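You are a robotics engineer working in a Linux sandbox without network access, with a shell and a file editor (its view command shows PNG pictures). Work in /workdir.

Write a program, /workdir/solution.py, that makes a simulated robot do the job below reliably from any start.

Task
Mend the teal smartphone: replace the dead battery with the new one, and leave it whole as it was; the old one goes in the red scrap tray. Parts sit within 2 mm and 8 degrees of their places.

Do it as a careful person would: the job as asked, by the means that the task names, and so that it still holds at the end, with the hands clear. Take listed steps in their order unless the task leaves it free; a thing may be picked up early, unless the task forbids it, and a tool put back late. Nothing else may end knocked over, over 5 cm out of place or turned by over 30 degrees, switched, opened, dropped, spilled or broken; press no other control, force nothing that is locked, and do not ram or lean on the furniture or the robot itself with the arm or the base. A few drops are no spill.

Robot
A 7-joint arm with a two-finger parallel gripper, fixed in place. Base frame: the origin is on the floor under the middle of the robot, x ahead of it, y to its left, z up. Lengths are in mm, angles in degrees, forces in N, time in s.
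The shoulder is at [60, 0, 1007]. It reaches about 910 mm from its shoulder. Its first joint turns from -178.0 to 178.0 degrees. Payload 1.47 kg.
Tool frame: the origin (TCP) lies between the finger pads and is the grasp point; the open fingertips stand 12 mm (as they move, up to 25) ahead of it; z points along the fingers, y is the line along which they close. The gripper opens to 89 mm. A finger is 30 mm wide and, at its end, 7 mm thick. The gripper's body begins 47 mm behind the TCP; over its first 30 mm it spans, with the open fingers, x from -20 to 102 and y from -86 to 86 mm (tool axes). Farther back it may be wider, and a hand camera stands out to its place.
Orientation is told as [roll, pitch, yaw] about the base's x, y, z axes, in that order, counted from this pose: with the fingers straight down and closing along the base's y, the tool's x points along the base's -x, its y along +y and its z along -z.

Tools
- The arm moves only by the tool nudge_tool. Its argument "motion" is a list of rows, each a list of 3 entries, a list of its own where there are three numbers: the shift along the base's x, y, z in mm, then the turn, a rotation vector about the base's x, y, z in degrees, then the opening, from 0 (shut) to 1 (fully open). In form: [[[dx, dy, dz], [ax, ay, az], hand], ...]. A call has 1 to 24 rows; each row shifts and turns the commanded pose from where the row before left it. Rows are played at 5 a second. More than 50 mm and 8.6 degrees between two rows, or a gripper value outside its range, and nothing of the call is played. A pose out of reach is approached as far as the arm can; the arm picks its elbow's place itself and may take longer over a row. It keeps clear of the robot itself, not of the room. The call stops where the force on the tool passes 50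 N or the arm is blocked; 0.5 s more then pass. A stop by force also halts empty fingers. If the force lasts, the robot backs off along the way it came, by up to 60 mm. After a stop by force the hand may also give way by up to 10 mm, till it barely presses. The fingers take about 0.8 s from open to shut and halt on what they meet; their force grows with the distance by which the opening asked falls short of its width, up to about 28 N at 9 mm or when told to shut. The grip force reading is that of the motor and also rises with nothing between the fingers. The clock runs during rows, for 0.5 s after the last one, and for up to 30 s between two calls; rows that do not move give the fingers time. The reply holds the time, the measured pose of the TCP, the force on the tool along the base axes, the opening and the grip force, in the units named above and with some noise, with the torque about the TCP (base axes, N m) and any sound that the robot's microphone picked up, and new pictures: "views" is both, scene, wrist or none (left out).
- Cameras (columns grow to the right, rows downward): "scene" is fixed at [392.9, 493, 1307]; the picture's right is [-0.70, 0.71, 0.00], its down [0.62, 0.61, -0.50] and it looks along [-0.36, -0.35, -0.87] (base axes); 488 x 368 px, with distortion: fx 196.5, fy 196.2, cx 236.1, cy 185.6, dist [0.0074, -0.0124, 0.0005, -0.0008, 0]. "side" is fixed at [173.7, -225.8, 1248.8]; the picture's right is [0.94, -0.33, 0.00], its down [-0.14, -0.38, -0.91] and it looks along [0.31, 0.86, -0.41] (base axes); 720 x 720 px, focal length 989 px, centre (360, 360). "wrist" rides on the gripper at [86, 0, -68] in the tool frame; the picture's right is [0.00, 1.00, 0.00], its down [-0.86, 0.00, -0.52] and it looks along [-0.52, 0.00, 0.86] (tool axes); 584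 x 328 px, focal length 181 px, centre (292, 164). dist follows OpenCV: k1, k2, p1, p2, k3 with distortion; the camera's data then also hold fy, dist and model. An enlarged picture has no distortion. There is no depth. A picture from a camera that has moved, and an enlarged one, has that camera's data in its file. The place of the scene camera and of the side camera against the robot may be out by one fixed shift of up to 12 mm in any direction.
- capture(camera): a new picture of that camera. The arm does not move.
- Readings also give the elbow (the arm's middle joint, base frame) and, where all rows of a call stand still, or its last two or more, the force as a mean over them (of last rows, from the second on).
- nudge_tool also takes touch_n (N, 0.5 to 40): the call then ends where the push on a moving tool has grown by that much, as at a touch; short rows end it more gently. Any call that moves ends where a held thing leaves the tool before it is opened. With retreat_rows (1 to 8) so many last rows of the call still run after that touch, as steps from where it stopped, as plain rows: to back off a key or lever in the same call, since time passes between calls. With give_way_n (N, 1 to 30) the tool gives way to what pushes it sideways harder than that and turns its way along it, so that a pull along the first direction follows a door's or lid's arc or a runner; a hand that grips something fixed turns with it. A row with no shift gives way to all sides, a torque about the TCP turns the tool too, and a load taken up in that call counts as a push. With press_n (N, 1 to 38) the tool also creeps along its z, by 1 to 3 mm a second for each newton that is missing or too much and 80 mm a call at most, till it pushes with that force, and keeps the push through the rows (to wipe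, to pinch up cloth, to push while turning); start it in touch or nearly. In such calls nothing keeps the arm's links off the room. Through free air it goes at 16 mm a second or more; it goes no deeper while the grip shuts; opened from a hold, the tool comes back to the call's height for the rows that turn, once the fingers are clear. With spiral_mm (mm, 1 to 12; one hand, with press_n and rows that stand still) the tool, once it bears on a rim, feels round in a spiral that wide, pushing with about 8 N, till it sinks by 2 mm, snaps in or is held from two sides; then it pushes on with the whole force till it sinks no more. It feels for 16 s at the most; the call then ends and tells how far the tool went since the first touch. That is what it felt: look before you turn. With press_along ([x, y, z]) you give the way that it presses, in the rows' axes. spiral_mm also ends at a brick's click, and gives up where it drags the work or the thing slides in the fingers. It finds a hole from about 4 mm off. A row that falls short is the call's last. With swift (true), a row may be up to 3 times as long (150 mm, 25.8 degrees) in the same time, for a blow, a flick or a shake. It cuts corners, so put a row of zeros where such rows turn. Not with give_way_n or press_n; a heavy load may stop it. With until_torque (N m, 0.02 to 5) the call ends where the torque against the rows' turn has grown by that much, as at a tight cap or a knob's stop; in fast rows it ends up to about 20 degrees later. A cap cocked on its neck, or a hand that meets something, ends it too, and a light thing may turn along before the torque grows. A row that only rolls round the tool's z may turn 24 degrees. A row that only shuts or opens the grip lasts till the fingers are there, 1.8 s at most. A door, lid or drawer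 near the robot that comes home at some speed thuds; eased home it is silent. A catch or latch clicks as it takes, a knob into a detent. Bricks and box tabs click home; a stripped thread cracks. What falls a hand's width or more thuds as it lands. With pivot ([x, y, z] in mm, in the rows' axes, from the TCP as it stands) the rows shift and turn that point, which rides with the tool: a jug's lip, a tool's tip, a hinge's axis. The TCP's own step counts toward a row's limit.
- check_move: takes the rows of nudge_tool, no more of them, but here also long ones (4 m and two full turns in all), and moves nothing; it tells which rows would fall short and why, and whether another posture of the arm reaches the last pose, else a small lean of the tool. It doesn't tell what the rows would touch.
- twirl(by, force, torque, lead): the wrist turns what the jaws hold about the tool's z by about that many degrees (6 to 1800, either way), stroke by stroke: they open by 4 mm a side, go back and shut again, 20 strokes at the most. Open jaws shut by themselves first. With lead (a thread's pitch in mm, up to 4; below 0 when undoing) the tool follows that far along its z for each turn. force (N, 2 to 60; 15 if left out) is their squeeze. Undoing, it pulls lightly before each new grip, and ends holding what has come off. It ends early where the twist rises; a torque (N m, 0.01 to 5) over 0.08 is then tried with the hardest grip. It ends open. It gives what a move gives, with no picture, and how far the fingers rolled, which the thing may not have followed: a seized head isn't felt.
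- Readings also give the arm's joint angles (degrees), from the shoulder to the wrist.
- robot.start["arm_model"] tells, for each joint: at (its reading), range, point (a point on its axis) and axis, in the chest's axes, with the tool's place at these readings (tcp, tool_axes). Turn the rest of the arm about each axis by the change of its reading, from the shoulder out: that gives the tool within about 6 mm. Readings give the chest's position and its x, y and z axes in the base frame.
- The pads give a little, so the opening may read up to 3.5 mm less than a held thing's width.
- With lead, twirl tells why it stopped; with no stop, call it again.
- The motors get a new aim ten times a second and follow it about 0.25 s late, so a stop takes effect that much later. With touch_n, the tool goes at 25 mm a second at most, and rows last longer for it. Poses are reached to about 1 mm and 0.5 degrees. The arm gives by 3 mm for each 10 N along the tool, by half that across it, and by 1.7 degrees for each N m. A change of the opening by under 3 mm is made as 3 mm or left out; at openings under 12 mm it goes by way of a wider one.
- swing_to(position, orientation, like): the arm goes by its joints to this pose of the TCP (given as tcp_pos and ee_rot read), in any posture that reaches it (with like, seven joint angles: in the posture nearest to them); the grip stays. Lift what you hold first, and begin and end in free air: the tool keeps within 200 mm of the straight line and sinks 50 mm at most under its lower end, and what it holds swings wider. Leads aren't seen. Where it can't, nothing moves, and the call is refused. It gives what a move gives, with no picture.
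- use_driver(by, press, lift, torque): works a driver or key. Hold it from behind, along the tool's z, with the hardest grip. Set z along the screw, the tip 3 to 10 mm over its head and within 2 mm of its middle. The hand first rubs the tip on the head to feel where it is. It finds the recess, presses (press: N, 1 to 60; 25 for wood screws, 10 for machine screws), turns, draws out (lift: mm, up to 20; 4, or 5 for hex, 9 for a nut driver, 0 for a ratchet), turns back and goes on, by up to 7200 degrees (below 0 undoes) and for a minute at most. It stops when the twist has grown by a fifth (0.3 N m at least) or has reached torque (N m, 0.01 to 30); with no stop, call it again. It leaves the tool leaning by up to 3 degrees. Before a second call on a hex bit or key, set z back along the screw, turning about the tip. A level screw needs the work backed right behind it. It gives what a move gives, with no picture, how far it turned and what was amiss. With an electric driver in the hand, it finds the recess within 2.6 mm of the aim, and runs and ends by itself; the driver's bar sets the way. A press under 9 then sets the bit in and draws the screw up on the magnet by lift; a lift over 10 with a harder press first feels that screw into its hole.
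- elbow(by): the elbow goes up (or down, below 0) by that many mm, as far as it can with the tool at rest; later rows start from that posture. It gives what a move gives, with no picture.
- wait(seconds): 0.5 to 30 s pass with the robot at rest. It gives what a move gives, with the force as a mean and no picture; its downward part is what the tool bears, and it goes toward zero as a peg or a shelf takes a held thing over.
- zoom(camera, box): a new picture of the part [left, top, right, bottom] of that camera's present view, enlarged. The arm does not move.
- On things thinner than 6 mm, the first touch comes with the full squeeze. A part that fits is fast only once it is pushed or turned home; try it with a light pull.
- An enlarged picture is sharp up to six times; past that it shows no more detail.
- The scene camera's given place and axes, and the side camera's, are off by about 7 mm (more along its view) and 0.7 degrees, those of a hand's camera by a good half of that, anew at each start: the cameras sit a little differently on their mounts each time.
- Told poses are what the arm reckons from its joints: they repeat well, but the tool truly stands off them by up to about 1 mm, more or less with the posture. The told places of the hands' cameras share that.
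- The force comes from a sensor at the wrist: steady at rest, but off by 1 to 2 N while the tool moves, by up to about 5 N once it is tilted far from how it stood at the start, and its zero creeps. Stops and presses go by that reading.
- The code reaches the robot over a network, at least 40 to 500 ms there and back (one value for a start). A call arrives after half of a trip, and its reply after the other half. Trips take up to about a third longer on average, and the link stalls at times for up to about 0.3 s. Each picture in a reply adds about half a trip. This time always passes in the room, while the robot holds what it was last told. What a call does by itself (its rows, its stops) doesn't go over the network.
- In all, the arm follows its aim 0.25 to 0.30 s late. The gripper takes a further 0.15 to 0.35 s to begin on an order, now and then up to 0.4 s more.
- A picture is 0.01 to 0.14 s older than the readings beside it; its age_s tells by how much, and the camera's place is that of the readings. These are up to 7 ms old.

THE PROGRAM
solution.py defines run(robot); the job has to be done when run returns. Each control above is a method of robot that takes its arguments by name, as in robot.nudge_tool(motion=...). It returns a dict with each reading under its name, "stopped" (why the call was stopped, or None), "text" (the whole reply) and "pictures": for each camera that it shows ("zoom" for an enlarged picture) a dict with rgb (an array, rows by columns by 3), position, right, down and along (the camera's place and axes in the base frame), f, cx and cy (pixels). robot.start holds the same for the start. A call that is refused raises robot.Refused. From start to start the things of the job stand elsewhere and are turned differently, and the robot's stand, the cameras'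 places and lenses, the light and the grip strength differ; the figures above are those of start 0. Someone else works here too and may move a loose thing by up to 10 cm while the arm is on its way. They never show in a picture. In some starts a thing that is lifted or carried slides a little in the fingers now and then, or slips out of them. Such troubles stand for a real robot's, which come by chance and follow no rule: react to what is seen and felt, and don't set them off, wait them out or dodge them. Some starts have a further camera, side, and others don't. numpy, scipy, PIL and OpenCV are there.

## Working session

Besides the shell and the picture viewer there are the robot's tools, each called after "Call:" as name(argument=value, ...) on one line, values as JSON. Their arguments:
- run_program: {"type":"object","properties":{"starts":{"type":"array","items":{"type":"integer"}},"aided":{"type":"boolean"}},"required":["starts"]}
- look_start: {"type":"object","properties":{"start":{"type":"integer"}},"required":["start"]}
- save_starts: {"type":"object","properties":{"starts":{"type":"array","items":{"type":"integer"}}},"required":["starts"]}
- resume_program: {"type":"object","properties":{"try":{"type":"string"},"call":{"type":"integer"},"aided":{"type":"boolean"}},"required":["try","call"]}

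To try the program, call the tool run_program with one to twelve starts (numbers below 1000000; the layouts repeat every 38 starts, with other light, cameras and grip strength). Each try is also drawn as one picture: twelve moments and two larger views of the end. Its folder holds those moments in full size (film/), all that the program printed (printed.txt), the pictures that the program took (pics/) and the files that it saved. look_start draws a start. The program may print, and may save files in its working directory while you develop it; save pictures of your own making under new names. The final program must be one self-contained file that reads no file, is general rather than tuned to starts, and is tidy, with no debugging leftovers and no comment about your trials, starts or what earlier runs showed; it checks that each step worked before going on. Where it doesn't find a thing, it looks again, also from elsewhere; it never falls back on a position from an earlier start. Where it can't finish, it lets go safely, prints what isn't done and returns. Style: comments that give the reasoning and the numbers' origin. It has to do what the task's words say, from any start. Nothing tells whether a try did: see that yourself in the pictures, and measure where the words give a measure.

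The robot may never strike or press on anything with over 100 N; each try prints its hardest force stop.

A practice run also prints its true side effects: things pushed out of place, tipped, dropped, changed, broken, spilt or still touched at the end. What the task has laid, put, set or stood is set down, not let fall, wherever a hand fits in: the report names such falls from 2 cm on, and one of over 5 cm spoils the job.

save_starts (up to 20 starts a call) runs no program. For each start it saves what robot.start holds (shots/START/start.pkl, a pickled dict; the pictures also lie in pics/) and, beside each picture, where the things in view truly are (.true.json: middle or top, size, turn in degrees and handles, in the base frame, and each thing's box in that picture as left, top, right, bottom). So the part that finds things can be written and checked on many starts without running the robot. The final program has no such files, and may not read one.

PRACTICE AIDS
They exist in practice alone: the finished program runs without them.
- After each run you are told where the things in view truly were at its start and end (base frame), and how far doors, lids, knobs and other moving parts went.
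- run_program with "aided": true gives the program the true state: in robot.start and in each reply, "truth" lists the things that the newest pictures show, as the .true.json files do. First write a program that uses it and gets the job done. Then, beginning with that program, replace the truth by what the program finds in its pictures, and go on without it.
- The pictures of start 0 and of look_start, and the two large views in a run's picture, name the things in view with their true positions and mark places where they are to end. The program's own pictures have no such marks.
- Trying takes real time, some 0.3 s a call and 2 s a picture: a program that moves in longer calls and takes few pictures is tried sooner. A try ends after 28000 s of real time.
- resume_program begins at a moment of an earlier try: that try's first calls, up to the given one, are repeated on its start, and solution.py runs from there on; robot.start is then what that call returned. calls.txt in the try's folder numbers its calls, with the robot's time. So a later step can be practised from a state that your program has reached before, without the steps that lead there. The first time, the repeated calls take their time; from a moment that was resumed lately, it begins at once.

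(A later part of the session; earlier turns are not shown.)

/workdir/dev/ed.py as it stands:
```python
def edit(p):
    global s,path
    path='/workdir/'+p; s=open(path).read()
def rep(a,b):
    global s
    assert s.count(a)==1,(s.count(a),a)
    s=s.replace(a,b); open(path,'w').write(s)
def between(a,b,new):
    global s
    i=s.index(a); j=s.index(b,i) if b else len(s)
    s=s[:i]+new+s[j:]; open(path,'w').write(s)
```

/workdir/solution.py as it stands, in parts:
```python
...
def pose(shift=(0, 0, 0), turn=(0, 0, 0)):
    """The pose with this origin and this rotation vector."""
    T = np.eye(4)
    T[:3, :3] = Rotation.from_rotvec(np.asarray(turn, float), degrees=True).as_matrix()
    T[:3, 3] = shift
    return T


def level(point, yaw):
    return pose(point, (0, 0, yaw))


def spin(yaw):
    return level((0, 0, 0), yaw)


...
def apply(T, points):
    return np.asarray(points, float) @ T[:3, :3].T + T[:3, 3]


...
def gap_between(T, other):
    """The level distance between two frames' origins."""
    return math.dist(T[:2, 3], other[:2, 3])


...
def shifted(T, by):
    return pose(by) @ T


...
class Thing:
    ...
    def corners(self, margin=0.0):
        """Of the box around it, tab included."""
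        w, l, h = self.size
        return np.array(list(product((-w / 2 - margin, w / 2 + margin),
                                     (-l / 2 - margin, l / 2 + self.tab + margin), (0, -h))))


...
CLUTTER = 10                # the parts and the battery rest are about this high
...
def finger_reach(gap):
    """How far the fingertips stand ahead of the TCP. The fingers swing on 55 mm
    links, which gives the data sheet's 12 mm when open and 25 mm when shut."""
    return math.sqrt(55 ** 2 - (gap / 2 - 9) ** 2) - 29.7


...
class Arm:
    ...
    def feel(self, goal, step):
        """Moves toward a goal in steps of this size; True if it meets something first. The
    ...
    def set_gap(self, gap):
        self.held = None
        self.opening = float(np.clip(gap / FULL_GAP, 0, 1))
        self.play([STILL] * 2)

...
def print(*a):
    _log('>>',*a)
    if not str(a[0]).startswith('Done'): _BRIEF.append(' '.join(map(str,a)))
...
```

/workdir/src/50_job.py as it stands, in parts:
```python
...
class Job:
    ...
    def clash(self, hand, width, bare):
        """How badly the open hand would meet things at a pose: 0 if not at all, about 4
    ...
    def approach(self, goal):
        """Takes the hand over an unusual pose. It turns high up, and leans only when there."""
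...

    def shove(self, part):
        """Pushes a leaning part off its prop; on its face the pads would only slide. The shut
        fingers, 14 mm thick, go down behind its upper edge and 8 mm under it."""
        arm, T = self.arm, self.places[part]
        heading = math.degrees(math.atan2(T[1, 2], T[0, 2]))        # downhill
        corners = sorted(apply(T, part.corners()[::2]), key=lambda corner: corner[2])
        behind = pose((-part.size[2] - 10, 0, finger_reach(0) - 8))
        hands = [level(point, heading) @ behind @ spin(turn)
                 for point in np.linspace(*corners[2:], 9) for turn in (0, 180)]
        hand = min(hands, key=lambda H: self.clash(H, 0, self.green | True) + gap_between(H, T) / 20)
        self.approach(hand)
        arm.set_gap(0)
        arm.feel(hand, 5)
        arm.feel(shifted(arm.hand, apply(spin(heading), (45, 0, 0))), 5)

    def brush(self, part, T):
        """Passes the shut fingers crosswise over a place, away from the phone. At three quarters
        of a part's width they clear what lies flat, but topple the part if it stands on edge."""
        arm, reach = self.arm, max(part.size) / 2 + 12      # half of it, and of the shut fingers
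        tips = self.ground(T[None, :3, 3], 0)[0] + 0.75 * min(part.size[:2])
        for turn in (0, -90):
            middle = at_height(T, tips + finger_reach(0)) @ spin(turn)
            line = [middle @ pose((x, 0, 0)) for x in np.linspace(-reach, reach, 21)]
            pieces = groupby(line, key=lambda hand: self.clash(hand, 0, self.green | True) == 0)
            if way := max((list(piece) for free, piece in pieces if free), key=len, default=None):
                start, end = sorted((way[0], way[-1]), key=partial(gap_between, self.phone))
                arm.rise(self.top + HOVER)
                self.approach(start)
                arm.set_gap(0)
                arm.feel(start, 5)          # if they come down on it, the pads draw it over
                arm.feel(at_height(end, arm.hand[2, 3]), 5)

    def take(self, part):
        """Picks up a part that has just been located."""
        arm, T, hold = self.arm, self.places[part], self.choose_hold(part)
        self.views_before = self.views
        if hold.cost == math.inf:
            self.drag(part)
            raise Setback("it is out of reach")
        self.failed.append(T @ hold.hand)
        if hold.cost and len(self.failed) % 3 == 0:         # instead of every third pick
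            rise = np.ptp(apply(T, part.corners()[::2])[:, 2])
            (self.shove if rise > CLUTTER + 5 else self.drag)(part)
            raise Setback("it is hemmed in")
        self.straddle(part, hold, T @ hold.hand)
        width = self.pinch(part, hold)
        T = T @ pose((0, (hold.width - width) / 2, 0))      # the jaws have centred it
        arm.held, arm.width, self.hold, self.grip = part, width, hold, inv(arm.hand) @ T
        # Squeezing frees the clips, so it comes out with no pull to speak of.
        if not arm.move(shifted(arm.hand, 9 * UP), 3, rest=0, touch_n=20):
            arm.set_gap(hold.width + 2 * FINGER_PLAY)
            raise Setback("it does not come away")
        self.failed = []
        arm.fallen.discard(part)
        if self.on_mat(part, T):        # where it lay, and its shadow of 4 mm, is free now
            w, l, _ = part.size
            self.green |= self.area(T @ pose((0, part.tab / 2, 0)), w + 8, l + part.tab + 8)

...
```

```bash
cd /workdir && python3 - <<'E'
exec(open('/workdir/dev/ed.py').read())
edit('src/50_job.py')
between('    def shove(self, part):','    def brush(self, part, T):','''    def shove(self, part):
        """Pushes a leaning part off its prop; on its face the pads would only slide. The shut
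        fingers, 14 mm thick, go down behind its upper edge, by the greatest thickness of a part."""
        arm, T = self.arm, self.places[part]
        downhill = math.degrees(math.atan2(T[1, 2], T[0, 2]))
        upper = sorted(apply(T, part.corners()[::2]), key=lambda corner: corner[2])[2:]
        behind = pose((-part.size[2] - 10, 0, finger_reach(0) - 8))
        hands = [level(point, downhill) @ behind @ spin(turn)
                 for point in np.linspace(*upper, 9) for turn in (0, 180)]

        def cost(hand):
            return self.clash(hand, 0, self.green | True) + gap_between(hand, T) / 20

        start = min(hands, key=cost)
        self.approach(start)
        arm.set_gap(0)
        arm.feel(start, 5)
        arm.feel(shifted(arm.hand, apply(spin(downhill), (45, 0, 0))), 5)    # 35 mm for the part

''')
rep('''            rise = np.ptp(apply(T, part.corners()[::2])[:, 2])
            (self.shove if rise > CLUTTER + 5 else self.drag)(part)
''','''            # With one edge 15 mm over the other, it is propped on the phone or the tray.
            leaning = np.ptp(apply(T, part.corners()[::2])[:, 2]) > 15
            (self.shove if leaning else self.drag)(part)
''')
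E
sh dev/build.sh final && awk 'length>100{print FILENAME": "FNR": "length}' solution.py; grep -n -i -E "truth|open\(|_log|pickle|trial|start [0-9]|earlier run|debug|TODO" solution.py; python3 -m pyflakes solution.py 2>&1 | head; wc -l solution.py
python3 - <<'E'
import ast,re,collections
src=open('/workdir/solution.py').read(); t=ast.parse(src)
names=set()
for n in ast.walk(t):
    if isinstance(n,(ast.FunctionDef,ast.ClassDef)): names.add(n.name)
for n in t.body:
    if isinstance(n,ast.Assign):
        for x in ast.walk(n.targets[0]):
            if isinstance(x,ast.Name): names.add(x.id)
    if isinstance(n,(ast.Import,ast.ImportFrom)):
        for a in n.names: names.add(a.asname or a.name)
print([n for n in names if len(re.findall(r'\b'+n+r'\b',src))<2])
E
cat src/30_vision.py; sed -n 288,302p src/50_job.py
```

```text
python3.13: No module named pyflakes
1698 solution.py
['run']
# --------------------------------------------------------------------------
# Seeing. Colour patches say roughly where a thing is; fitting its edges in an
# enlarged picture then gives its pose to one or two tenths of a millimetre.
#
# A fit's "share" is the part of the edges that it finds in place. The right pose
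# gives 0.7 to 1, less where the thing is partly hidden; chance gives up to 0.5.
# --------------------------------------------------------------------------

BLUR = 0.22     # no edge is sharper than this: the parts' own are rounded

# How far a guess may be off: along x, y, z, then about them.
RESTING = (5, 5, 0.15, 0.2, 0.2, 4)     # on a support of known height
LYING = (5, 5, 4, 0.3, 0.3, 4)          # level, on a support of unknown height
ANYHOW = (6, 6, 8, 10, 10, 6)
HELD = (0.5, 2, 0.7, 1, 0.5, 0.7)       # the jaws centre and square it, but it may slide
BOLTED = (1, 1, 0.3, 0.1, 0.1, 0.25)    # off only by the arm's own error

# A fit makes up for some 15 degrees, so these cover all slants up to the steepest.
STEEPEST = 62
SLANTS = [apply(spin(way), (slant, 0, 0))
          for slant, step in ((20, 60), (45, 45)) for way in range(0, 360, step)]


def camera_pose(picture):
    T = pose(picture["position"])
    axes = np.column_stack([picture[key] for key in ("right", "down", "along")])
    T[:3, :3] = Rotation.from_matrix(axes).as_matrix()
    return T


class View:
    """A picture with the pose of its camera."""

    def __init__(self, picture, at, gains=np.ones(3)):
        # Clipping after the balance keeps burnt-out white white.
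        self.rgb = np.minimum(picture["rgb"] * gains, 255 * gains.min()).astype(np.float32)
        self.pose = at
        self.eye = at[:3, 3]
        self.focal = picture["f"]
        self.centre = np.array([picture["cx"], picture["cy"]])

    def sample(self, points):
        """The colours at a grid of points in space, and which of them are in the picture."""
        p = apply(inv(self.pose), points)
        q = p[..., :2] / np.maximum(p[..., 2:], 1e-3) * self.focal + self.centre - 0.5
        seen = ((q >= 0) & (q <= np.array(self.rgb.shape[1::-1]) - 1)).all(-1) & (p[..., 2] > 0)
        q = (q * seen[..., None]).astype(np.float32)
        return cv2.remap(self.rgb, q[..., 0], q[..., 1], cv2.INTER_LINEAR), seen

    def colour_maps(self, points):
        """For each of the COLOURS, which of these points have it."""
        rgb, seen = self.sample(points)
        hue, saturation, value = cv2.split(cv2.cvtColor(rgb, cv2.COLOR_RGB2HSV))
        return {name: (seen & (abs(wrap(hue - middle)) <= spread) & (value >= least)
                       & (saturation >= low) & (saturation <= high)).astype(np.float32)
                for name, (middle, spread, low, high, least) in COLOURS.items()}


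def differs(before, now, points):
    """Which points of a grid differ between two views from one place, by more than a shift
    of one cell and 15 grey levels (over three times the grain) can explain."""
    (a, in_a), (b, in_b) = before.sample(points), now.sample(points)
    beyond = [np.maximum(p - cv2.dilate(q, None), cv2.erode(q, None) - p)
              for p, q in ((a, b), (b, a))]
    return (np.max(beyond, axis=(0, 3)) > 15) & in_a & in_b


def grid(T, radius, cell):
    """Points on the square of that half width around a frame's origin, in its plane."""
    s = np.arange(-math.ceil(radius / cell), math.ceil(radius / cell) + 1) * cell
    x, y = np.meshgrid(s, s)
    return apply(T, np.dstack([x, y, 0 * x]))


def stamp(x, y, width, length, yaw, radius, cell):
    """A rectangle with soft borders, turned by yaw about the middle of a small grid."""
    p = grid(level((0, 0, 0), -yaw), radius, cell)
    inside = np.array([width, length]) / 2 - abs(p[..., :2] - (x, y))
    return np.clip(inside / cell + 0.5, 0, 1).prod(-1).astype(np.float32)


def search(view, thing, centre, radius, heights, count, slants=((0, 0, 0),)):
    """The poses near a point, best first, at which the picture has the thing's colours:
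    so many for each of these heights and slants."""
    extent = max(math.hypot(abs(x) + w / 2, abs(y) + l / 2) for _, x, y, w, l, _ in thing.patches)
    # Steps of a thirtieth of its length and of 6 degrees leave it within a fit's reach.
    cell, yaws = max(max(thing.size) / 30, radius / 120), np.arange(0, thing.period, 6)
    kernels = {}
    for colour, *shape, weight in thing.patches:
        # Turned by half a turn, since a convolution turns it back.
        patch = np.array([stamp(*shape, yaw + 180, extent, cell) for yaw in yaws])
        kernels[colour] = kernels.get(colour, 0) + weight * patch / patch.sum((1, 2), keepdims=True)
    found, rim = [], math.ceil(extent / cell)
    for z, slant in product(heights, slants):
        middle = np.array([*centre[:2], z])
        points = grid(pose(middle, slant), radius + extent, cell)
        maps = view.colour_maps(points)
        scores = sum(signal.fftconvolve(maps[colour][None], kernel, "valid", axes=(1, 2))
                     for colour, kernel in kernels.items())
        points = points[rim:-rim, rim:-rim]
        top = scores.max(0) * (np.linalg.norm(points - middle, axis=-1) <= radius)
        for _ in range(count):
            i = np.unravel_index(top.argmax(), top.shape)
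            if top[i] > 0.25:               # a quarter of a perfect likeness
                yaw = yaws[scores[:, i[0], i[1]].argmax()]
                found.append((top[i], pose(points[i], slant) @ spin(yaw)))
            top[np.linalg.norm(points - points[i], axis=-1) < extent / 2] = 0
    return [T for _, T in sorted(found, key=lambda f: -f[0])]


def silhouette(edges, T, eye):
    """Where edges show from the eye: a wall that faces it shows down to its foot. Returns
    points on the outline, the directions across and along it, and how far to trust each
    point: a wall's foot lies in shadow and seems up to 0.4 mm off."""
    out, up = edges[:, 3:5] @ T[:3, :2].T, T[:3, 2]
    wall, fillet = edges[:, 5:6], edges[:, 6:7]
    along = np.cross(up, out)
    p = apply(T, edges[:, :3]) - fillet * (out + up)
    foot = (((eye - p) * out).sum(1, keepdims=True) > fillet) * np.maximum(wall - 2 * fillet, 0)
    p -= foot * up
    across = unit(np.cross(eye - p, along))
    across *= np.sign((across * out).sum(1, keepdims=True))
    return p + fillet * across, across, along, np.where(foot[:, 0] > 1.5, 0.1, 1)


def match(view, points, across, along, mixes, reach, pixel):
    """For each outline point, the offset (mm) and height of the best colour step within reach."""
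    ds = max(0.8 * pixel, reach / 10, BLUR) / 2
    s = np.arange(-int(reach / ds) - 5, int(reach / ds) + 6) * ds
    profile, seen = 0, True
    for a in (-0.5, 0, 0.5):
        rgb, inside = view.sample((points + a * along)[:, None] + s[:, None] * across[:, None])
        profile = profile + (rgb * mixes[:, None]).sum(2) / 3
        seen = seen & inside.all(1)
    # Scaled by sigma * sqrt(2 pi), the derivative's peak is the height of the step.
    drop = -ndimage.gaussian_filter1d(profile, 2, axis=1, order=1) * 5
    inner, at = drop[:, 1:-1], s[1:-1]
    peaks = (inner >= drop[:, :-2]) & (inner > drop[:, 2:]) & (abs(at) <= reach)
    merit = peaks * inner * np.exp(-0.5 * (at / reach) ** 2)
    # A parabola through the peak and its neighbours places it between the samples.
    k, i = merit.argmax(1) + 1, np.arange(len(points))
    before, peak, after = drop[i, k - 1], drop[i, k], drop[i, k + 1]
    between = 0.5 * (before - after) / np.minimum(before - 2 * peak + after, -1e-6)
    return s[k] + ds * np.clip(between, -1, 1), peak * (merit.max(1) > 0) * seen


def fit(view, edges, guess, spread, reach=4.0):
    """The pose near a guess that lays the edges on the picture's, and the share that it
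    lays there. spread: how far off the guess may be, along and about its own axes."""
    T, prior = guess, np.array(spread, float) ** -2
    pixel = np.linalg.norm(apply(guess, edges[:, :3]) - view.eye, axis=1).mean() / view.focal
    doubt = max(0.3, pixel)         # of one edge point
    # The reach shrinks to a tenth over six rounds, but not below two pixels.
    for reach in np.maximum(reach * 0.62 ** np.arange(6), max(0.6, 2 * pixel)):
        points, across, along, trust = silhouette(edges, T, view.eye)
        offset, step = match(view, points, across, along, edges[:, 7:], reach, pixel)
        normal = across @ T[:3, :3]
        J = np.hstack([normal, np.radians(np.cross(apply(inv(T), points), normal))])
        moved, x = numbers(inv(guess) @ T), np.zeros(6)
        for scale in np.maximum(reach / np.arange(1, 5), max(0.12, pixel / 2)):
            # Steps under 4 grey levels are grain. Stray matches lose weight round by round.
            w = trust * np.clip((step - 4) / 10, 0, 1) / (1 + ((offset - J @ x) / scale) ** 2) ** 2
            w /= doubt ** 2
            x = np.linalg.solve(J.T @ (J * w[:, None]) + np.diag(prior),
                                J.T @ (w * offset) - prior * moved)
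        T = T @ pose(x[:3], x[3:])
    return T, np.mean((step > 7) & (abs(offset - J @ x) < doubt))


def best(fits):
    """Of (pose, share) pairs, the one with the largest share."""
    return max(fits, key=lambda f: f[1], default=(None, 0))


def recognise(view, thing, guesses, spread):
    """The best fit from these guesses, each in every quarter turn that looks different."""
    return best(fit(view, thing.edges, T @ spin(turn), spread, 6)
                for T in guesses for turn in range(0, thing.period, 90))


class Sighting(NamedTuple):
    pose: np.ndarray
    share: float
    look: Thing         # the part with its face up or down
    spread: tuple       # the freedom that the fit had
    eye: np.ndarray     # where it was seen from


def sightings(view, part, centre, radius, floor, possible):
    """Fair fits of a part near a point: flat or aslant, on the floor or on something as
    high as the battery rest, the tray or the phone. A look-alike may match its colours
    better than it does itself, so the runners-up at possible places are fitted too."""
    found, heights = [], floor + np.array([0, 12, 24, 35])
    for look in part.looks:
        aslant = replace(look, patches=[*look.patches, *look.mirrored])
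        flats = search(view, look, centre, radius, heights + part.size[2], 3)
        slants = search(view, aslant, centre, radius, heights[1:], 2, SLANTS)
        flats, slants = [*filter(possible, flats)][:5], [*filter(possible, slants)][:12]
        guesses = chain(product(flats, [LYING]), product(flats + slants, [ANYHOW]))
        for (guess, spread), turn in product(guesses, range(0, look.period, 90)):
            T, share = fit(view, look.edges, guess @ spin(turn), spread, 6)
            found.append(Sighting(T, share, look, spread, view.eye))
    return [seen for seen in found if seen.share > 0.4]


def borne_out(seen, view):
    """A sighting checked in a second view. A look-alike of another size, or a slant taken
    the wrong way, agrees with one view only; a true pose with both, to within 3 or 4 mm."""
    T, share = fit(view, seen.look.edges, seen.pose, seen.spread)
    corners = seen.look.corners()
    apart = np.linalg.norm(apply(seen.pose, corners) - apply(T, corners), axis=1).max()
    # Each view is good to 0.5 mm across its line of sight and to 2.5 mm along it.
    rays = unit(T[:3, 3] - np.array([seen.eye, view.eye]))
    a, b = (np.eye(3) - (1 - (0.5 / 2.5) ** 2) * np.outer(ray, ray) for ray in rays)
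    mean = seen.pose @ pose(turn=turn_of(inv(seen.pose) @ T) / 2)
    mean[:3, 3] = np.linalg.solve(a + b, a @ seen.pose[:3, 3] + b @ T[:3, 3])
    agreed = share * math.exp(-(apart / 6) ** 4)
    return seen._replace(pose=mean, share=(seen.share + agreed) / 2)


        for _ in range(3):
            if score.max() > (1 / len(self.views)) ** 2:        # more than one lookout's word
                point = layers[np.unravel_index(score.argmax(), score.shape)]
                yield level(point, yaw_of(self.phone))
                score *= np.linalg.norm((layers - point)[..., :2], axis=-1) > max(part.size) / 2

    def candidates(self, part):
        """Places to try: where it last was, where something has changed, then whatever looks
        like it from where the hand is and from each lookout."""
        views = (self.look_out(k) for k in range(len(LOOKOUTS)))
        if part in self.places:
            yield self.places[part]
            views = chain([self.arm.wide_view()], views)
        yield from (T for T in self.changes(part) if self.may_lie_at(part, T))
        heights = self.mat + part.size[2] + np.array([0, 16, 32])       # mat to open phone
```

```bash
cd /workdir && python3 - <<'E'
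exec(open('/workdir/dev/ed.py').read())
edit('src/50_job.py')
rep('''        """Pushes a leaning part off its prop; on its face the pads would only slide. The shut
        fingers, 14 mm thick, go down behind its upper edge, by the greatest thickness of a part."""
''','''        """Pushes a leaning part 35 mm downhill, off its prop; on its face the pads would only
        slide. The shut fingers (14 mm thick) go 8 mm down behind its upper edge, 3 mm off it."""
''')
rep('''        arm.feel(shifted(arm.hand, apply(spin(downhill), (45, 0, 0))), 5)    # 35 mm for the part
''','''        arm.feel(shifted(arm.hand, apply(spin(downhill), (45, 0, 0))), 5)
''')
rep('''"""Pushes a leaning part 35 mm downhill, off its prop; on its face the pads would only
        slide. The shut''','''"""Pushes a leaning part some 40 mm downhill, off its prop; on its face the pads would only
        slide. The shut''')
E
sh dev/build.sh final && awk 'length>100{print FILENAME": "FNR": "length}' solution.py; rm -rf src_v8; cp -r src src_v8; cp solution.py src_v8/final_solution.py.txt; md5sum solution.py; tail -5 solution.py
```

```text
e11b065c184ae2dd6e849a02ea071718  solution.py
            print("Not done:", "; ".join(what for what, *_ in steps[k:]))
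            break
    if not job.persist("stand clear", job.stand_clear) and job.arm.held:
        with suppress(Setback, robot.Refused):
            job.let_go()
```

Call:
run_program(starts=[3800,3801,3802,3803,3804,3805,3806,3807,3808,3809,3810,3811], aided=false)

```text
start 3800: the program ran to its end; ended at 664 s after 457 calls; force stops 0; side effects: none; picture: runs/078_start3800/film.png
truly, at the start (base frame, mm): new battery middle [343.0, 417.0, 754.0], turned 56.0 degrees; smartphone cover middle [424.0, 580.0, 775.0], turned 45.0 degrees; red scrap tray top [272.0, 513.0, 744.0], turned 45.0 degrees; battery rest middle [348.0, 414.0, 746.0], turned 56.0 degrees; scrap tray middle [272.0, 513.0, 752.0], turned 45.0 degrees
truly, at the end (base frame, mm): new battery middle [428.0, 576.0, 773.0], turned 45.0 degrees; smartphone cover middle [424.0, 580.0, 775.0], turned 45.0 degrees; dead battery middle [273.0, 514.0, 746.0], turned -45.0 degrees; red scrap tray top [272.0, 513.0, 744.0], turned 45.0 degrees; scrap tray middle [272.0, 513.0, 752.0], turned 45.0 degrees; battery rest middle [348.0, 414.0, 746.0], turned 56.0 degrees; smartphone leaflet middle [247.0, 794.0, 873.0], turned 46.0 degrees; polishing cloth middle [652.0, 831.0, 758.0], its own corners [[708.0, 819.0, 741.0], [695.0, 898.0, 751.0], [525.0, 826.0, 741.0], [667.0, 770.0, 741.0]], 24% lying open
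Done: find the phone
Done: calibrate the hand camera
Done: take off the cover
Done: take out the coil plate
Done: take out the connector bracket
Done: put the dead battery in the scrap tray
Done: fit the new battery
Done: refit the connector bracket
Done: refit the coil plate
Done: refit the cover
Done: see that the dead battery is still in the tray
Done: stand clear

start 3801: the program ran to its end; ended at 760 s after 492 calls; force stops 0; side effects: none; picture: runs/078_start3801/film.png
truly, at the start (base frame, mm): new battery middle [348.0, 428.0, 754.0], turned 60.0 degrees; smartphone cover middle [353.0, 580.0, 775.0], turned 45.0 degrees; red scrap tray top [228.0, 550.0, 744.0], turned -42.0 degrees; battery rest middle [354.0, 425.0, 746.0], turned 60.0 degrees
truly, at the end (base frame, mm): new battery middle [357.0, 576.0, 773.0], turned 45.0 degrees; smartphone cover middle [353.0, 580.0, 775.0], turned 45.0 degrees; dead battery middle [233.0, 555.0, 746.0], turned -42.0 degrees; red scrap tray top [228.0, 550.0, 744.0], turned -42.0 degrees; scrap tray middle [228.0, 550.0, 752.0], turned -42.0 degrees; battery rest middle [354.0, 425.0, 746.0], turned 60.0 degrees; smartphone leaflet middle [228.0, 833.0, 873.0], turned 49.0 degrees; polishing cloth middle [582.0, 831.0, 758.0], its own corners [[637.0, 819.0, 741.0], [625.0, 898.0, 751.0], [454.0, 826.0, 741.0], [596.0, 770.0, 741.0]], 24% lying open
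Done: find the phone
Done: calibrate the hand camera
Done: take off the cover
Done: take out the coil plate
Done: take out the connector bracket
Done: put the dead battery in the scrap tray
Done: fit the new battery
Setback (refit the connector bracket): the fingers do not close on it
Done: refit the connector bracket
Done: refit the coil plate
Done: refit the cover
Done: see that the dead battery is still in the tray
Done: stand clear

start 3802: the program ran to its end; ended at 564 s after 431 calls; force stops 0; side effects: none; picture: runs/078_start3802/film.png
truly, at the start (base frame, mm): new battery middle [277.0, 384.0, 754.0], turned 78.0 degrees; smartphone cover middle [318.0, 545.0, 775.0], turned 45.0 degrees; red scrap tray top [166.0, 477.0, 744.0], turned 45.0 degrees; door lever middle [-307.0, 502.0, 1021.0], turned to -0.0 degrees (shut 0.0, open 40.0); scrap tray middle [166.0, 477.0, 752.0], turned 45.0 degrees; smartphone leaflet middle [175.0, 771.0, 873.0], turned 41.0 degrees; battery rest middle [284.0, 383.0, 746.0], turned 78.0 degrees
truly, at the end (base frame, mm): new battery middle [322.0, 541.0, 773.0], turned 45.0 degrees; smartphone cover middle [318.0, 545.0, 775.0], turned 45.0 degrees; dead battery middle [167.0, 479.0, 746.0], turned -45.0 degrees; red scrap tray top [166.0, 477.0, 744.0], turned 45.0 degrees; scrap tray middle [166.0, 477.0, 752.0], turned 45.0 degrees; battery rest middle [284.0, 383.0, 746.0], turned 78.0 degrees; smartphone leaflet middle [175.0, 771.0, 873.0], turned 41.0 degrees; polishing cloth middle [546.0, 795.0, 758.0], its own corners [[602.0, 783.0, 741.0], [589.0, 862.0, 751.0], [419.0, 791.0, 741.0], [561.0, 734.0, 741.0]], 24% lying open
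truly, parts that move: door lever turns from 0 (shut) to 40 (open) degrees: -0 at the start, -0 to -0 on the way, -0 at the end
Done: find the phone
Done: calibrate the hand camera
Done: take off the cover
Done: take out the coil plate
Done: take out the connector bracket
Done: put the dead battery in the scrap tray
Done: fit the new battery
Done: refit the connector bracket
Done: refit the coil plate
Done: refit the cover
Done: see that the dead battery is still in the tray
Done: stand clear

start 3803: the program ran to its end; ended at 674 s after 459 calls; force stops 0; side effects: none; picture: runs/078_start3803/film.png
truly, at the start (base frame, mm): new battery middle [334.0, 414.0, 754.0], turned 34.0 degrees; smartphone cover middle [424.0, 580.0, 775.0], turned 45.0 degrees; red scrap tray top [272.0, 513.0, 744.0], turned 45.0 degrees; battery rest middle [337.0, 408.0, 746.0], turned 34.0 degrees
truly, at the end (base frame, mm): new battery middle [428.0, 576.0, 773.0], turned 45.0 degrees; smartphone cover middle [424.0, 580.0, 775.0], turned 45.0 degrees; dead battery middle [273.0, 514.0, 746.0], turned -45.0 degrees; red scrap tray top [272.0, 513.0, 744.0], turned 45.0 degrees; scrap tray middle [272.0, 513.0, 752.0], turned 45.0 degrees; battery rest middle [337.0, 408.0, 746.0], turned 34.0 degrees; smartphone leaflet middle [286.0, 830.0, 873.0], turned 43.0 degrees; polishing cloth middle [652.0, 831.0, 758.0], its own corners [[708.0, 819.0, 741.0], [695.0, 898.0, 751.0], [525.0, 826.0, 741.0], [667.0, 770.0, 741.0]], 24% lying open
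Done: find the phone
Done: calibrate the hand camera
Done: take off the cover
Done: take out the coil plate
Done: take out the connector bracket
Done: put the dead battery in the scrap tray
Done: fit the new battery
Done: refit the connector bracket
Setback (refit the coil plate): it slipped out of the fingers
Done: refit the coil plate
Done: refit the cover
Done: see that the dead battery is still in the tray
Done: stand clear

start 3804: the program ran to its end; ended at 549 s after 435 calls; force stops 0; side effects: none; picture: runs/078_start3804/film.png
truly, at the start (base frame, mm): new battery middle [370.0, 330.0, 754.0], turned 76.0 degrees; smartphone cover middle [424.0, 509.0, 775.0], turned 45.0 degrees; red scrap tray top [272.0, 442.0, 744.0], turned 45.0 degrees; door lever middle [-200.0, 467.0, 1021.0], turned to -0.0 degrees (shut 0.0, open 40.0); scrap tray middle [272.0, 442.0, 752.0], turned 45.0 degrees; smartphone leaflet middle [239.0, 681.0, 873.0], turned 40.0 degrees
truly, at the end (base frame, mm): new battery middle [428.0, 505.0, 773.0], turned 45.0 degrees; smartphone cover middle [424.0, 509.0, 775.0], turned 45.0 degrees; dead battery middle [279.0, 448.0, 746.0], turned -45.0 degrees; red scrap tray top [272.0, 442.0, 744.0], turned 45.0 degrees; scrap tray middle [272.0, 442.0, 752.0], turned 45.0 degrees; smartphone leaflet middle [239.0, 681.0, 873.0], turned 40.0 degrees; battery rest middle [376.0, 328.0, 746.0], turned 76.0 degrees; polishing cloth middle [652.0, 760.0, 758.0], its own corners [[708.0, 748.0, 741.0], [695.0, 827.0, 751.0], [525.0, 755.0, 741.0], [667.0, 699.0, 741.0]], 24% lying open
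truly, parts that move: door lever turns from 0 (shut) to 40 (open) degrees: -0 at the start, -0 to -0 on the way, -0 at the end
Done: find the phone
Done: calibrate the hand camera
Done: take off the cover
Done: take out the coil plate
Done: take out the connector bracket
Done: put the dead battery in the scrap tray
Done: fit the new battery
Done: refit the connector bracket
Done: refit the coil plate
Done: refit the cover
Done: see that the dead battery is still in the tray
Done: stand clear

start 3805: the program ran to its end; ended at 595 s after 416 calls; force stops 0; side effects: none; picture: runs/078_start3805/film.png
truly, at the start (base frame, mm): new battery middle [317.0, 319.0, 754.0], turned 59.0 degrees; smartphone cover middle [353.0, 509.0, 775.0], turned 45.0 degrees; red scrap tray top [201.0, 442.0, 744.0], turned 45.0 degrees; scrap tray middle [201.0, 442.0, 752.0], turned 45.0 degrees; battery rest middle [323.0, 316.0, 746.0], turned 59.0 degrees; smartphone leaflet middle [198.0, 722.0, 873.0], turned 49.0 degrees
truly, at the end (base frame, mm): new battery middle [357.0, 506.0, 773.0], turned 45.0 degrees; smartphone cover middle [353.0, 509.0, 775.0], turned 45.0 degrees; dead battery middle [203.0, 443.0, 746.0], turned -45.0 degrees; red scrap tray top [201.0, 442.0, 744.0], turned 45.0 degrees; scrap tray middle [201.0, 442.0, 752.0], turned 45.0 degrees; smartphone leaflet middle [198.0, 722.0, 873.0], turned 49.0 degrees; battery rest middle [323.0, 316.0, 746.0], turned 59.0 degrees; polishing cloth middle [582.0, 760.0, 758.0], its own corners [[637.0, 748.0, 741.0], [625.0, 827.0, 751.0], [454.0, 755.0, 741.0], [596.0, 699.0, 741.0]], 24% lying open
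Done: find the phone
Done: calibrate the hand camera
Done: take off the cover
Done: take out the coil plate
Done: take out the connector bracket
Done: put the dead battery in the scrap tray
Done: fit the new battery
Done: refit the connector bracket
Done: refit the coil plate
Done: refit the cover
Done: see that the dead battery is still in the tray
Done: stand clear

start 3806: the program ran to its end; ended at 585 s after 468 calls; force stops 0; side effects: none; picture: runs/078_start3806/film.png
truly, at the start (base frame, mm): new battery middle [277.0, 387.0, 754.0], turned 62.0 degrees; smartphone cover middle [283.0, 580.0, 775.0], turned 45.0 degrees; red scrap tray top [131.0, 513.0, 744.0], turned 45.0 degrees; door lever middle [-342.0, 538.0, 1021.0], turned to -0.0 degrees (shut 0.0, open 40.0); door middle [-546.0, 334.0, 999.0], turned to 0.0 degrees (shut 0.0, open 100.0); scrap tray middle [131.0, 513.0, 752.0], turned 45.0 degrees
truly, at the end (base frame, mm): new battery middle [287.0, 576.0, 773.0], turned 45.0 degrees; smartphone cover middle [283.0, 580.0, 775.0], turned 45.0 degrees; dead battery middle [129.0, 510.0, 746.0], turned -45.0 degrees; red scrap tray top [131.0, 513.0, 744.0], turned 45.0 degrees; scrap tray middle [131.0, 513.0, 752.0], turned 45.0 degrees; smartphone leaflet middle [81.0, 741.0, 873.0], turned 44.0 degrees; battery rest middle [283.0, 384.0, 746.0], turned 62.0 degrees; polishing cloth middle [511.0, 831.0, 758.0], its own corners [[567.0, 819.0, 741.0], [554.0, 898.0, 751.0], [384.0, 826.0, 741.0], [526.0, 770.0, 741.0]], 24% lying open
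truly, parts that move: door lever turns from 0 (shut) to 40 (open) degrees: -0 at the start, -0 to -0 on the way, -0 at the end; door turns from 0 (shut) to 100 (open) degrees: 0 at the start, 0 to 0 on the way, 0 at the end
Done: find the phone
Done: calibrate the hand camera
Done: take off the cover
Done: take out the coil plate
Done: take out the connector bracket
Done: put the dead battery in the scrap tray
Done: fit the new battery
Setback (refit the connector bracket): the fingers do not close on it
Done: refit the connector bracket
Done: refit the coil plate
Done: refit the cover
Done: see that the dead battery is still in the tray
Done: stand clear

start 3807: the program ran to its end; ended at 589 s after 436 calls; force stops 0; side effects: none; picture: runs/078_start3807/film.png
truly, at the start (base frame, mm): new battery middle [382.0, 293.0, 754.0], turned 46.0 degrees; smartphone cover middle [460.0, 474.0, 775.0], turned 45.0 degrees; red scrap tray top [308.0, 407.0, 744.0], turned 45.0 degrees; battery rest middle [387.0, 289.0, 746.0], turned 46.0 degrees; scrap tray middle [308.0, 407.0, 752.0], turned 45.0 degrees
truly, at the end (base frame, mm): new battery middle [463.0, 470.0, 773.0], turned 45.0 degrees; smartphone cover middle [460.0, 474.0, 775.0], turned 45.0 degrees; dead battery middle [308.0, 408.0, 746.0], turned -45.0 degrees; red scrap tray top [308.0, 407.0, 744.0], turned 45.0 degrees; scrap tray middle [308.0, 407.0, 752.0], turned 45.0 degrees; smartphone leaflet middle [242.0, 629.0, 873.0], turned 49.0 degrees; battery rest middle [387.0, 289.0, 746.0], turned 46.0 degrees; polishing cloth middle [688.0, 725.0, 758.0], its own corners [[743.0, 713.0, 741.0], [731.0, 792.0, 751.0], [561.0, 720.0, 741.0], [702.0, 664.0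, 741.0]], 24% lying open
Done: find the phone
Done: calibrate the hand camera
Done: take off the cover
Done: take out the coil plate
Done: take out the connector bracket
Done: put the dead battery in the scrap tray
Done: fit the new battery
Done: refit the connector bracket
Done: refit the coil plate
Done: refit the cover
Done: see that the dead battery is still in the tray
Done: stand clear

start 3808: the program ran to its end; ended at 1210 s after 739 calls; force stops 0; side effects: none; picture: runs/078_start3808/film.png
truly, at the start (base frame, mm): new battery middle [233.0, 279.0, 754.0], turned 26.0 degrees; smartphone cover middle [318.0, 474.0, 775.0], turned 45.0 degrees; red scrap tray top [166.0, 407.0, 744.0], turned 45.0 degrees; battery rest middle [236.0, 274.0, 746.0], turned 26.0 degrees; scrap tray middle [166.0, 407.0, 752.0], turned 45.0 degrees; smartphone leaflet middle [160.0, 653.0, 873.0], turned 44.0 degrees
truly, at the end (base frame, mm): new battery middle [322.0, 470.0, 773.0], turned 45.0 degrees; smartphone cover middle [318.0, 474.0, 775.0], turned 45.0 degrees; dead battery middle [167.0, 408.0, 746.0], turned -45.0 degrees; red scrap tray top [166.0, 407.0, 744.0], turned 45.0 degrees; scrap tray middle [166.0, 407.0, 752.0], turned 45.0 degrees; smartphone leaflet middle [160.0, 653.0, 873.0], turned 44.0 degrees; battery rest middle [236.0, 274.0, 746.0], turned 26.0 degrees; polishing cloth middle [546.0, 725.0, 758.0], its own corners [[602.0, 713.0, 741.0], [589.0, 792.0, 751.0], [419.0, 720.0, 741.0], [561.0, 664.0, 741.0]], 24% lying open
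Done: find the phone
Done: calibrate the hand camera
Done: take off the cover
Done: take out the coil plate
Done: take out the connector bracket
Done: put the dead battery in the scrap tray
Done: fit the new battery
Setback (refit the connector bracket): the fingers do not close on it
Setback (refit the connector bracket): it does not go down into its seat
Setback (refit the connector bracket): it slipped out of the fingers
Setback (refit the connector bracket): the arm does not reach that far
Done: refit the connector bracket
Done: refit the coil plate
Done: refit the cover
Done: see that the dead battery is still in the tray
Done: stand clear

start 3809: the program ran to its end; ended at 550 s after 420 calls; force stops 0; side effects: none; picture: runs/078_start3809/film.png
truly, at the start (base frame, mm): new battery middle [288.0, 306.0, 754.0], turned 47.0 degrees; smartphone cover middle [353.0, 509.0, 775.0], turned 45.0 degrees; red scrap tray top [201.0, 442.0, 744.0], turned 45.0 degrees; battery rest middle [293.0, 301.0, 746.0], turned 47.0 degrees
truly, at the end (base frame, mm): new battery middle [357.0, 505.0, 773.0], turned 45.0 degrees; smartphone cover middle [353.0, 509.0, 775.0], turned 45.0 degrees; dead battery middle [202.0, 442.0, 746.0], turned -45.0 degrees; red scrap tray top [201.0, 442.0, 744.0], turned 45.0 degrees; scrap tray middle [201.0, 442.0, 752.0], turned 45.0 degrees; smartphone leaflet middle [177.0, 683.0, 873.0], turned 46.0 degrees; battery rest middle [293.0, 301.0, 746.0], turned 47.0 degrees; polishing cloth middle [582.0, 760.0, 758.0], its own corners [[637.0, 748.0, 741.0], [625.0, 827.0, 751.0], [454.0, 755.0, 741.0], [596.0, 699.0, 741.0]], 24% lying open
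Done: find the phone
Done: calibrate the hand camera
Done: take off the cover
Done: take out the coil plate
Done: take out the connector bracket
Done: put the dead battery in the scrap tray
Done: fit the new battery
Done: refit the connector bracket
Done: refit the coil plate
Done: refit the cover
Done: see that the dead battery is still in the tray
Done: stand clear

start 3810: the program ran to its end; ended at 3485 s after 1366 calls; force stops 0; side effects: none; picture: runs/078_start3810/film.png
truly, at the start (base frame, mm): new battery middle [349.0, 447.0, 754.0], turned 34.0 degrees; smartphone cover middle [389.0, 615.0, 775.0], turned 45.0 degrees; red scrap tray top [261.0, 566.0, 744.0], turned -150.0 degrees; door lever middle [-236.0, 573.0, 1021.0], turned to -0.0 degrees (shut 0.0, open 40.0); door middle [-440.0, 369.0, 999.0], turned to 0.0 degrees (shut 0.0, open 100.0); smartphone leaflet middle [170.0, 776.0, 873.0], turned 45.0 degrees
truly, at the end (base frame, mm): new battery middle [392.0, 611.0, 773.0], turned 45.0 degrees; coil plate middle [252.0, 440.0, 743.0], turned 14.0 degrees; connector bracket middle [520.0, 705.0, 742.0], turned -46.0 degrees; smartphone cover middle [470.0, 494.0, 744.0], turned -45.0 degrees; dead battery middle [259.0, 566.0, 746.0], turned -60.0 degrees; red scrap tray top [261.0, 567.0, 744.0], turned -150.0 degrees; scrap tray middle [261.0, 567.0, 752.0], turned -150.0 degrees; smartphone leaflet middle [170.0, 776.0, 873.0], turned 45.0 degrees; battery rest middle [353.0, 441.0, 746.0], turned 34.0 degrees; polishing cloth middle [617.0, 866.0, 758.0], its own corners [[673.0, 854.0, 741.0], [660.0, 933.0, 751.0], [490.0, 861.0, 741.0], [632.0, 805.0, 741.0]], 24% lying open
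truly, parts that move: door lever turns from 0 (shut) to 40 (open) degrees: -0 at the start, -0 to -0 on the way, -0 at the end; door turns from 0 (shut) to 100 (open) degrees: 0 at the start, 0 to 0 on the way, 0 at the end
Done: find the phone
Done: calibrate the hand camera
Done: take off the cover
Setback (take out the coil plate): it slipped out of the fingers
Done: take out the coil plate
Done: take out the connector bracket
Setback (put the dead battery in the scrap tray): it slipped out of the fingers
Setback (put the dead battery in the scrap tray): it may be standing on its edge
Setback (put the dead battery in the scrap tray): it slipped out of the fingers
Setback (put the dead battery in the scrap tray): the fingers do not get down beside it
Setback (put the dead battery in the scrap tray): the fingers do not get down beside it
Setback (put the dead battery in the scrap tray): it is hemmed in
Setback (put the dead battery in the scrap tray): it slipped out of the fingers
Done: put the dead battery in the scrap tray
Done: fit the new battery
Setback (refit the connector bracket): the fingers do not close on it
Setback (refit the connector bracket): the fingers do not get down beside it
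Setback (refit the connector bracket): it is hemmed in
Setback (refit the connector bracket): the fingers do not close on it
Setback (refit the connector bracket): the fingers do not close on it
Setback (refit the connector bracket): it is hemmed in
Setback (refit the connector bracket): the fingers do not close on it
Setback (refit the connector bracket): the fingers do not close on it
Setback (refit the connector bracket): it is hemmed in
Setback (refit the connector bracket): the fingers do not close on it
Setback (refit the connector bracket): the fingers do not close on it
Setback (refit the connector bracket): it is hemmed in
Not done: refit the connector bracket; refit the coil plate; refit the cover; see that the dead battery is still in the tray
Done: stand clear

start 3811: the program ran to its end; ended at 536 s after 433 calls; force stops 0; side effects: none; picture: runs/078_start3811/film.png
truly, at the start (base frame, mm): new battery middle [335.0, 300.0, 754.0], turned 45.0 degrees; smartphone cover middle [353.0, 438.0, 775.0], turned 45.0 degrees; red scrap tray top [201.0, 371.0, 744.0], turned 45.0 degrees; scrap tray middle [201.0, 371.0, 752.0], turned 45.0 degrees; smartphone leaflet middle [152.0, 578.0, 873.0], turned 49.0 degrees; battery rest middle [339.0, 295.0, 746.0], turned 45.0 degrees; door lever middle [-271.0, 396.0, 1021.0], turned to -0.0 degrees (shut 0.0, open 40.0)
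truly, at the end (base frame, mm): new battery middle [357.0, 435.0, 773.0], turned 45.0 degrees; smartphone cover middle [353.0, 438.0, 775.0], turned 45.0 degrees; dead battery middle [202.0, 373.0, 746.0], turned -45.0 degrees; red scrap tray top [201.0, 371.0, 744.0], turned 45.0 degrees; scrap tray middle [201.0, 371.0, 752.0], turned 45.0 degrees; smartphone leaflet middle [152.0, 578.0, 873.0], turned 49.0 degrees; battery rest middle [339.0, 295.0, 746.0], turned 45.0 degrees; polishing cloth middle [582.0, 689.0, 758.0], its own corners [[637.0, 677.0, 741.0], [625.0, 756.0, 751.0], [454.0, 685.0, 741.0], [596.0, 628.0, 741.0]], 24% lying open
truly, parts that move: door lever turns from 0 (shut) to 40 (open) degrees: -0 at the start, -0 to -0 on the way, -0 at the end
Done: find the phone
Done: calibrate the hand camera
Done: take off the cover
Done: take out the coil plate
Done: take out the connector bracket
Done: put the dead battery in the scrap tray
Done: fit the new battery
Done: refit the connector bracket
Done: refit the coil plate
Done: refit the cover
Done: see that the dead battery is still in the tray
Done: stand clear
```

```bash
cd /workdir && d=runs/078_start3810; ls $d | head; ls $d/pics | wc -l; head -3 $d/calls.txt | cut -c1-300; wc -l $d/calls.txt; cat dev/off.py | head -60
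```

```text
calls.txt
film
film.png
pics
printed.txt
solution.py
838
1 1.1 s nudge_tool
2 1.3 s capture
3 5.9 s zoom
1366 runs/078_start3810/calls.txt
import sys,time,json,pickle,glob
from PIL import Image
for f in ('10_geom','20_parts','30_vision','40_arm','45_holds','50_job'): exec(open(f'/workdir/src/{f}.py').read())
np.set_printoptions(precision=2, suppress=True, linewidth=200)
def rundir(r,s=None): return sorted(glob.glob(f'/workdir/runs/{r:03d}_start{"*" if s is None else s}'))[0]
def views(r,s=None):
    d=rundir(r,s); out={}
    fs=[f for f in sorted(glob.glob(d+'/pics/*.png'),key=lambda f:int(f.split('/')[-1].split('_')[0])) if '/000_' not in f and 'scene' not in f and 'side' not in f]
    vs=pickle.load(open(d+'/views.pkl','rb')); fs=fs[len(fs)-len(vs):] if len(fs)==len(vs)+1 else fs
    for f,(n,hand,at,gains) in zip(fs,vs):
        f=[f]
        c=json.load(open(f[0].replace('.png','.json'))); c['rgb']=np.array(Image.open(f[0]).convert('RGB'))
        v=View(c,at,gains); v.hand=hand; v.file=f[0]; out[n]=v
    return out
def phone(r,s=None):
    ls=[l for l in open(rundir(r,s)+"/log.txt") if " calib [" in l]
    if not ls: return phone(r-1,s) if glob.glob(f"/workdir/runs/{r-1:03d}_start{s}") else phone(49,s)
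    l=ls[-1]
    x=[float(a) for a in l.split('[')[1].split(']')[0].split()]
    return level(x[:3],x[5])
def project(v,P):
    p=apply(inv(v.pose),P); return p[:,:2]/p[:,2:]*v.focal+v.centre
def draw(v,edges,T,scale=1,reach=1.5,gain=1):
    im=cv2.resize(np.clip(v.rgb*gain,0,255).astype(np.uint8),None,fx=scale,fy=scale)
    p,m,al,_=silhouette(edges,T,v.eye); px=np.linalg.norm(p-v.eye,axis=1).mean()/v.focal
    off,st=match(v,p,m,al,edges[:,7:],reach,px)
    for q,q2,o,s in zip(project(v,p)*scale,project(v,p+off[:,None]*m)*scale,off,st):
        ok=s>7 and abs(o)<max(.3,px)
        cv2.circle(im,(int(q[0]),int(q[1])),1,(0,255,0) if ok else (255,0,255),-1)
        if not ok and s>7: cv2.circle(im,(int(q2[0]),int(q2[1])),1,(255,255,0),-1)
    return im,off,st
def save(ims,n=2,f='/workdir/pics/a.png'):
    ims=list(ims)
    while len(ims)%n: ims.append(ims[0]*0)
    Image.fromarray(np.vstack([np.hstack(ims[i:i+n]) for i in range(0,len(ims),n)])).save(f)
def sides(v,T,e,reach):
    p,m,al,_=silhouette(e,T,v.eye); px=np.linalg.norm(p-v.eye,axis=1).mean()/v.focal
    off,st=match(v,p,m,al,e[:,7:],reach,px); out=(e[:,3:5]@T[:3,:2].T); off=off/(m*out).sum(1)
    r=[]
    for n in ((-1,0),(1,0),(0,1),(0,-1)):
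        k=(e[:,3]==n[0])&(e[:,4]==n[1])
        if k.any(): r.append(f'{np.median((e[k,:2]@np.abs(n))+off[k]*sum(n)):6.2f}({np.median(st[k]):3.0f})')
    return ' '.join(r)
def events(kind,part,runs):
    """(run, start, call, numbers) of the log lines of that kind."""
    for r in runs:
        for d in sorted(glob.glob(f'/workdir/runs/{r:03d}_start*')):
            s=int(d.split('start')[-1])
            for l in open(d+'/log.txt'):
                if f' {kind} {part} [' in l:
                    yield r,s,int(l.split('#')[1].split()[0]),np.array(l.split('[')[1].split(']')[0].split(),float)
_V={}
def view(r,s,n):
    if (r,s) not in _V: _V.clear(); _V[r,s]=views(r,s)
    return _V[r,s][n]
```

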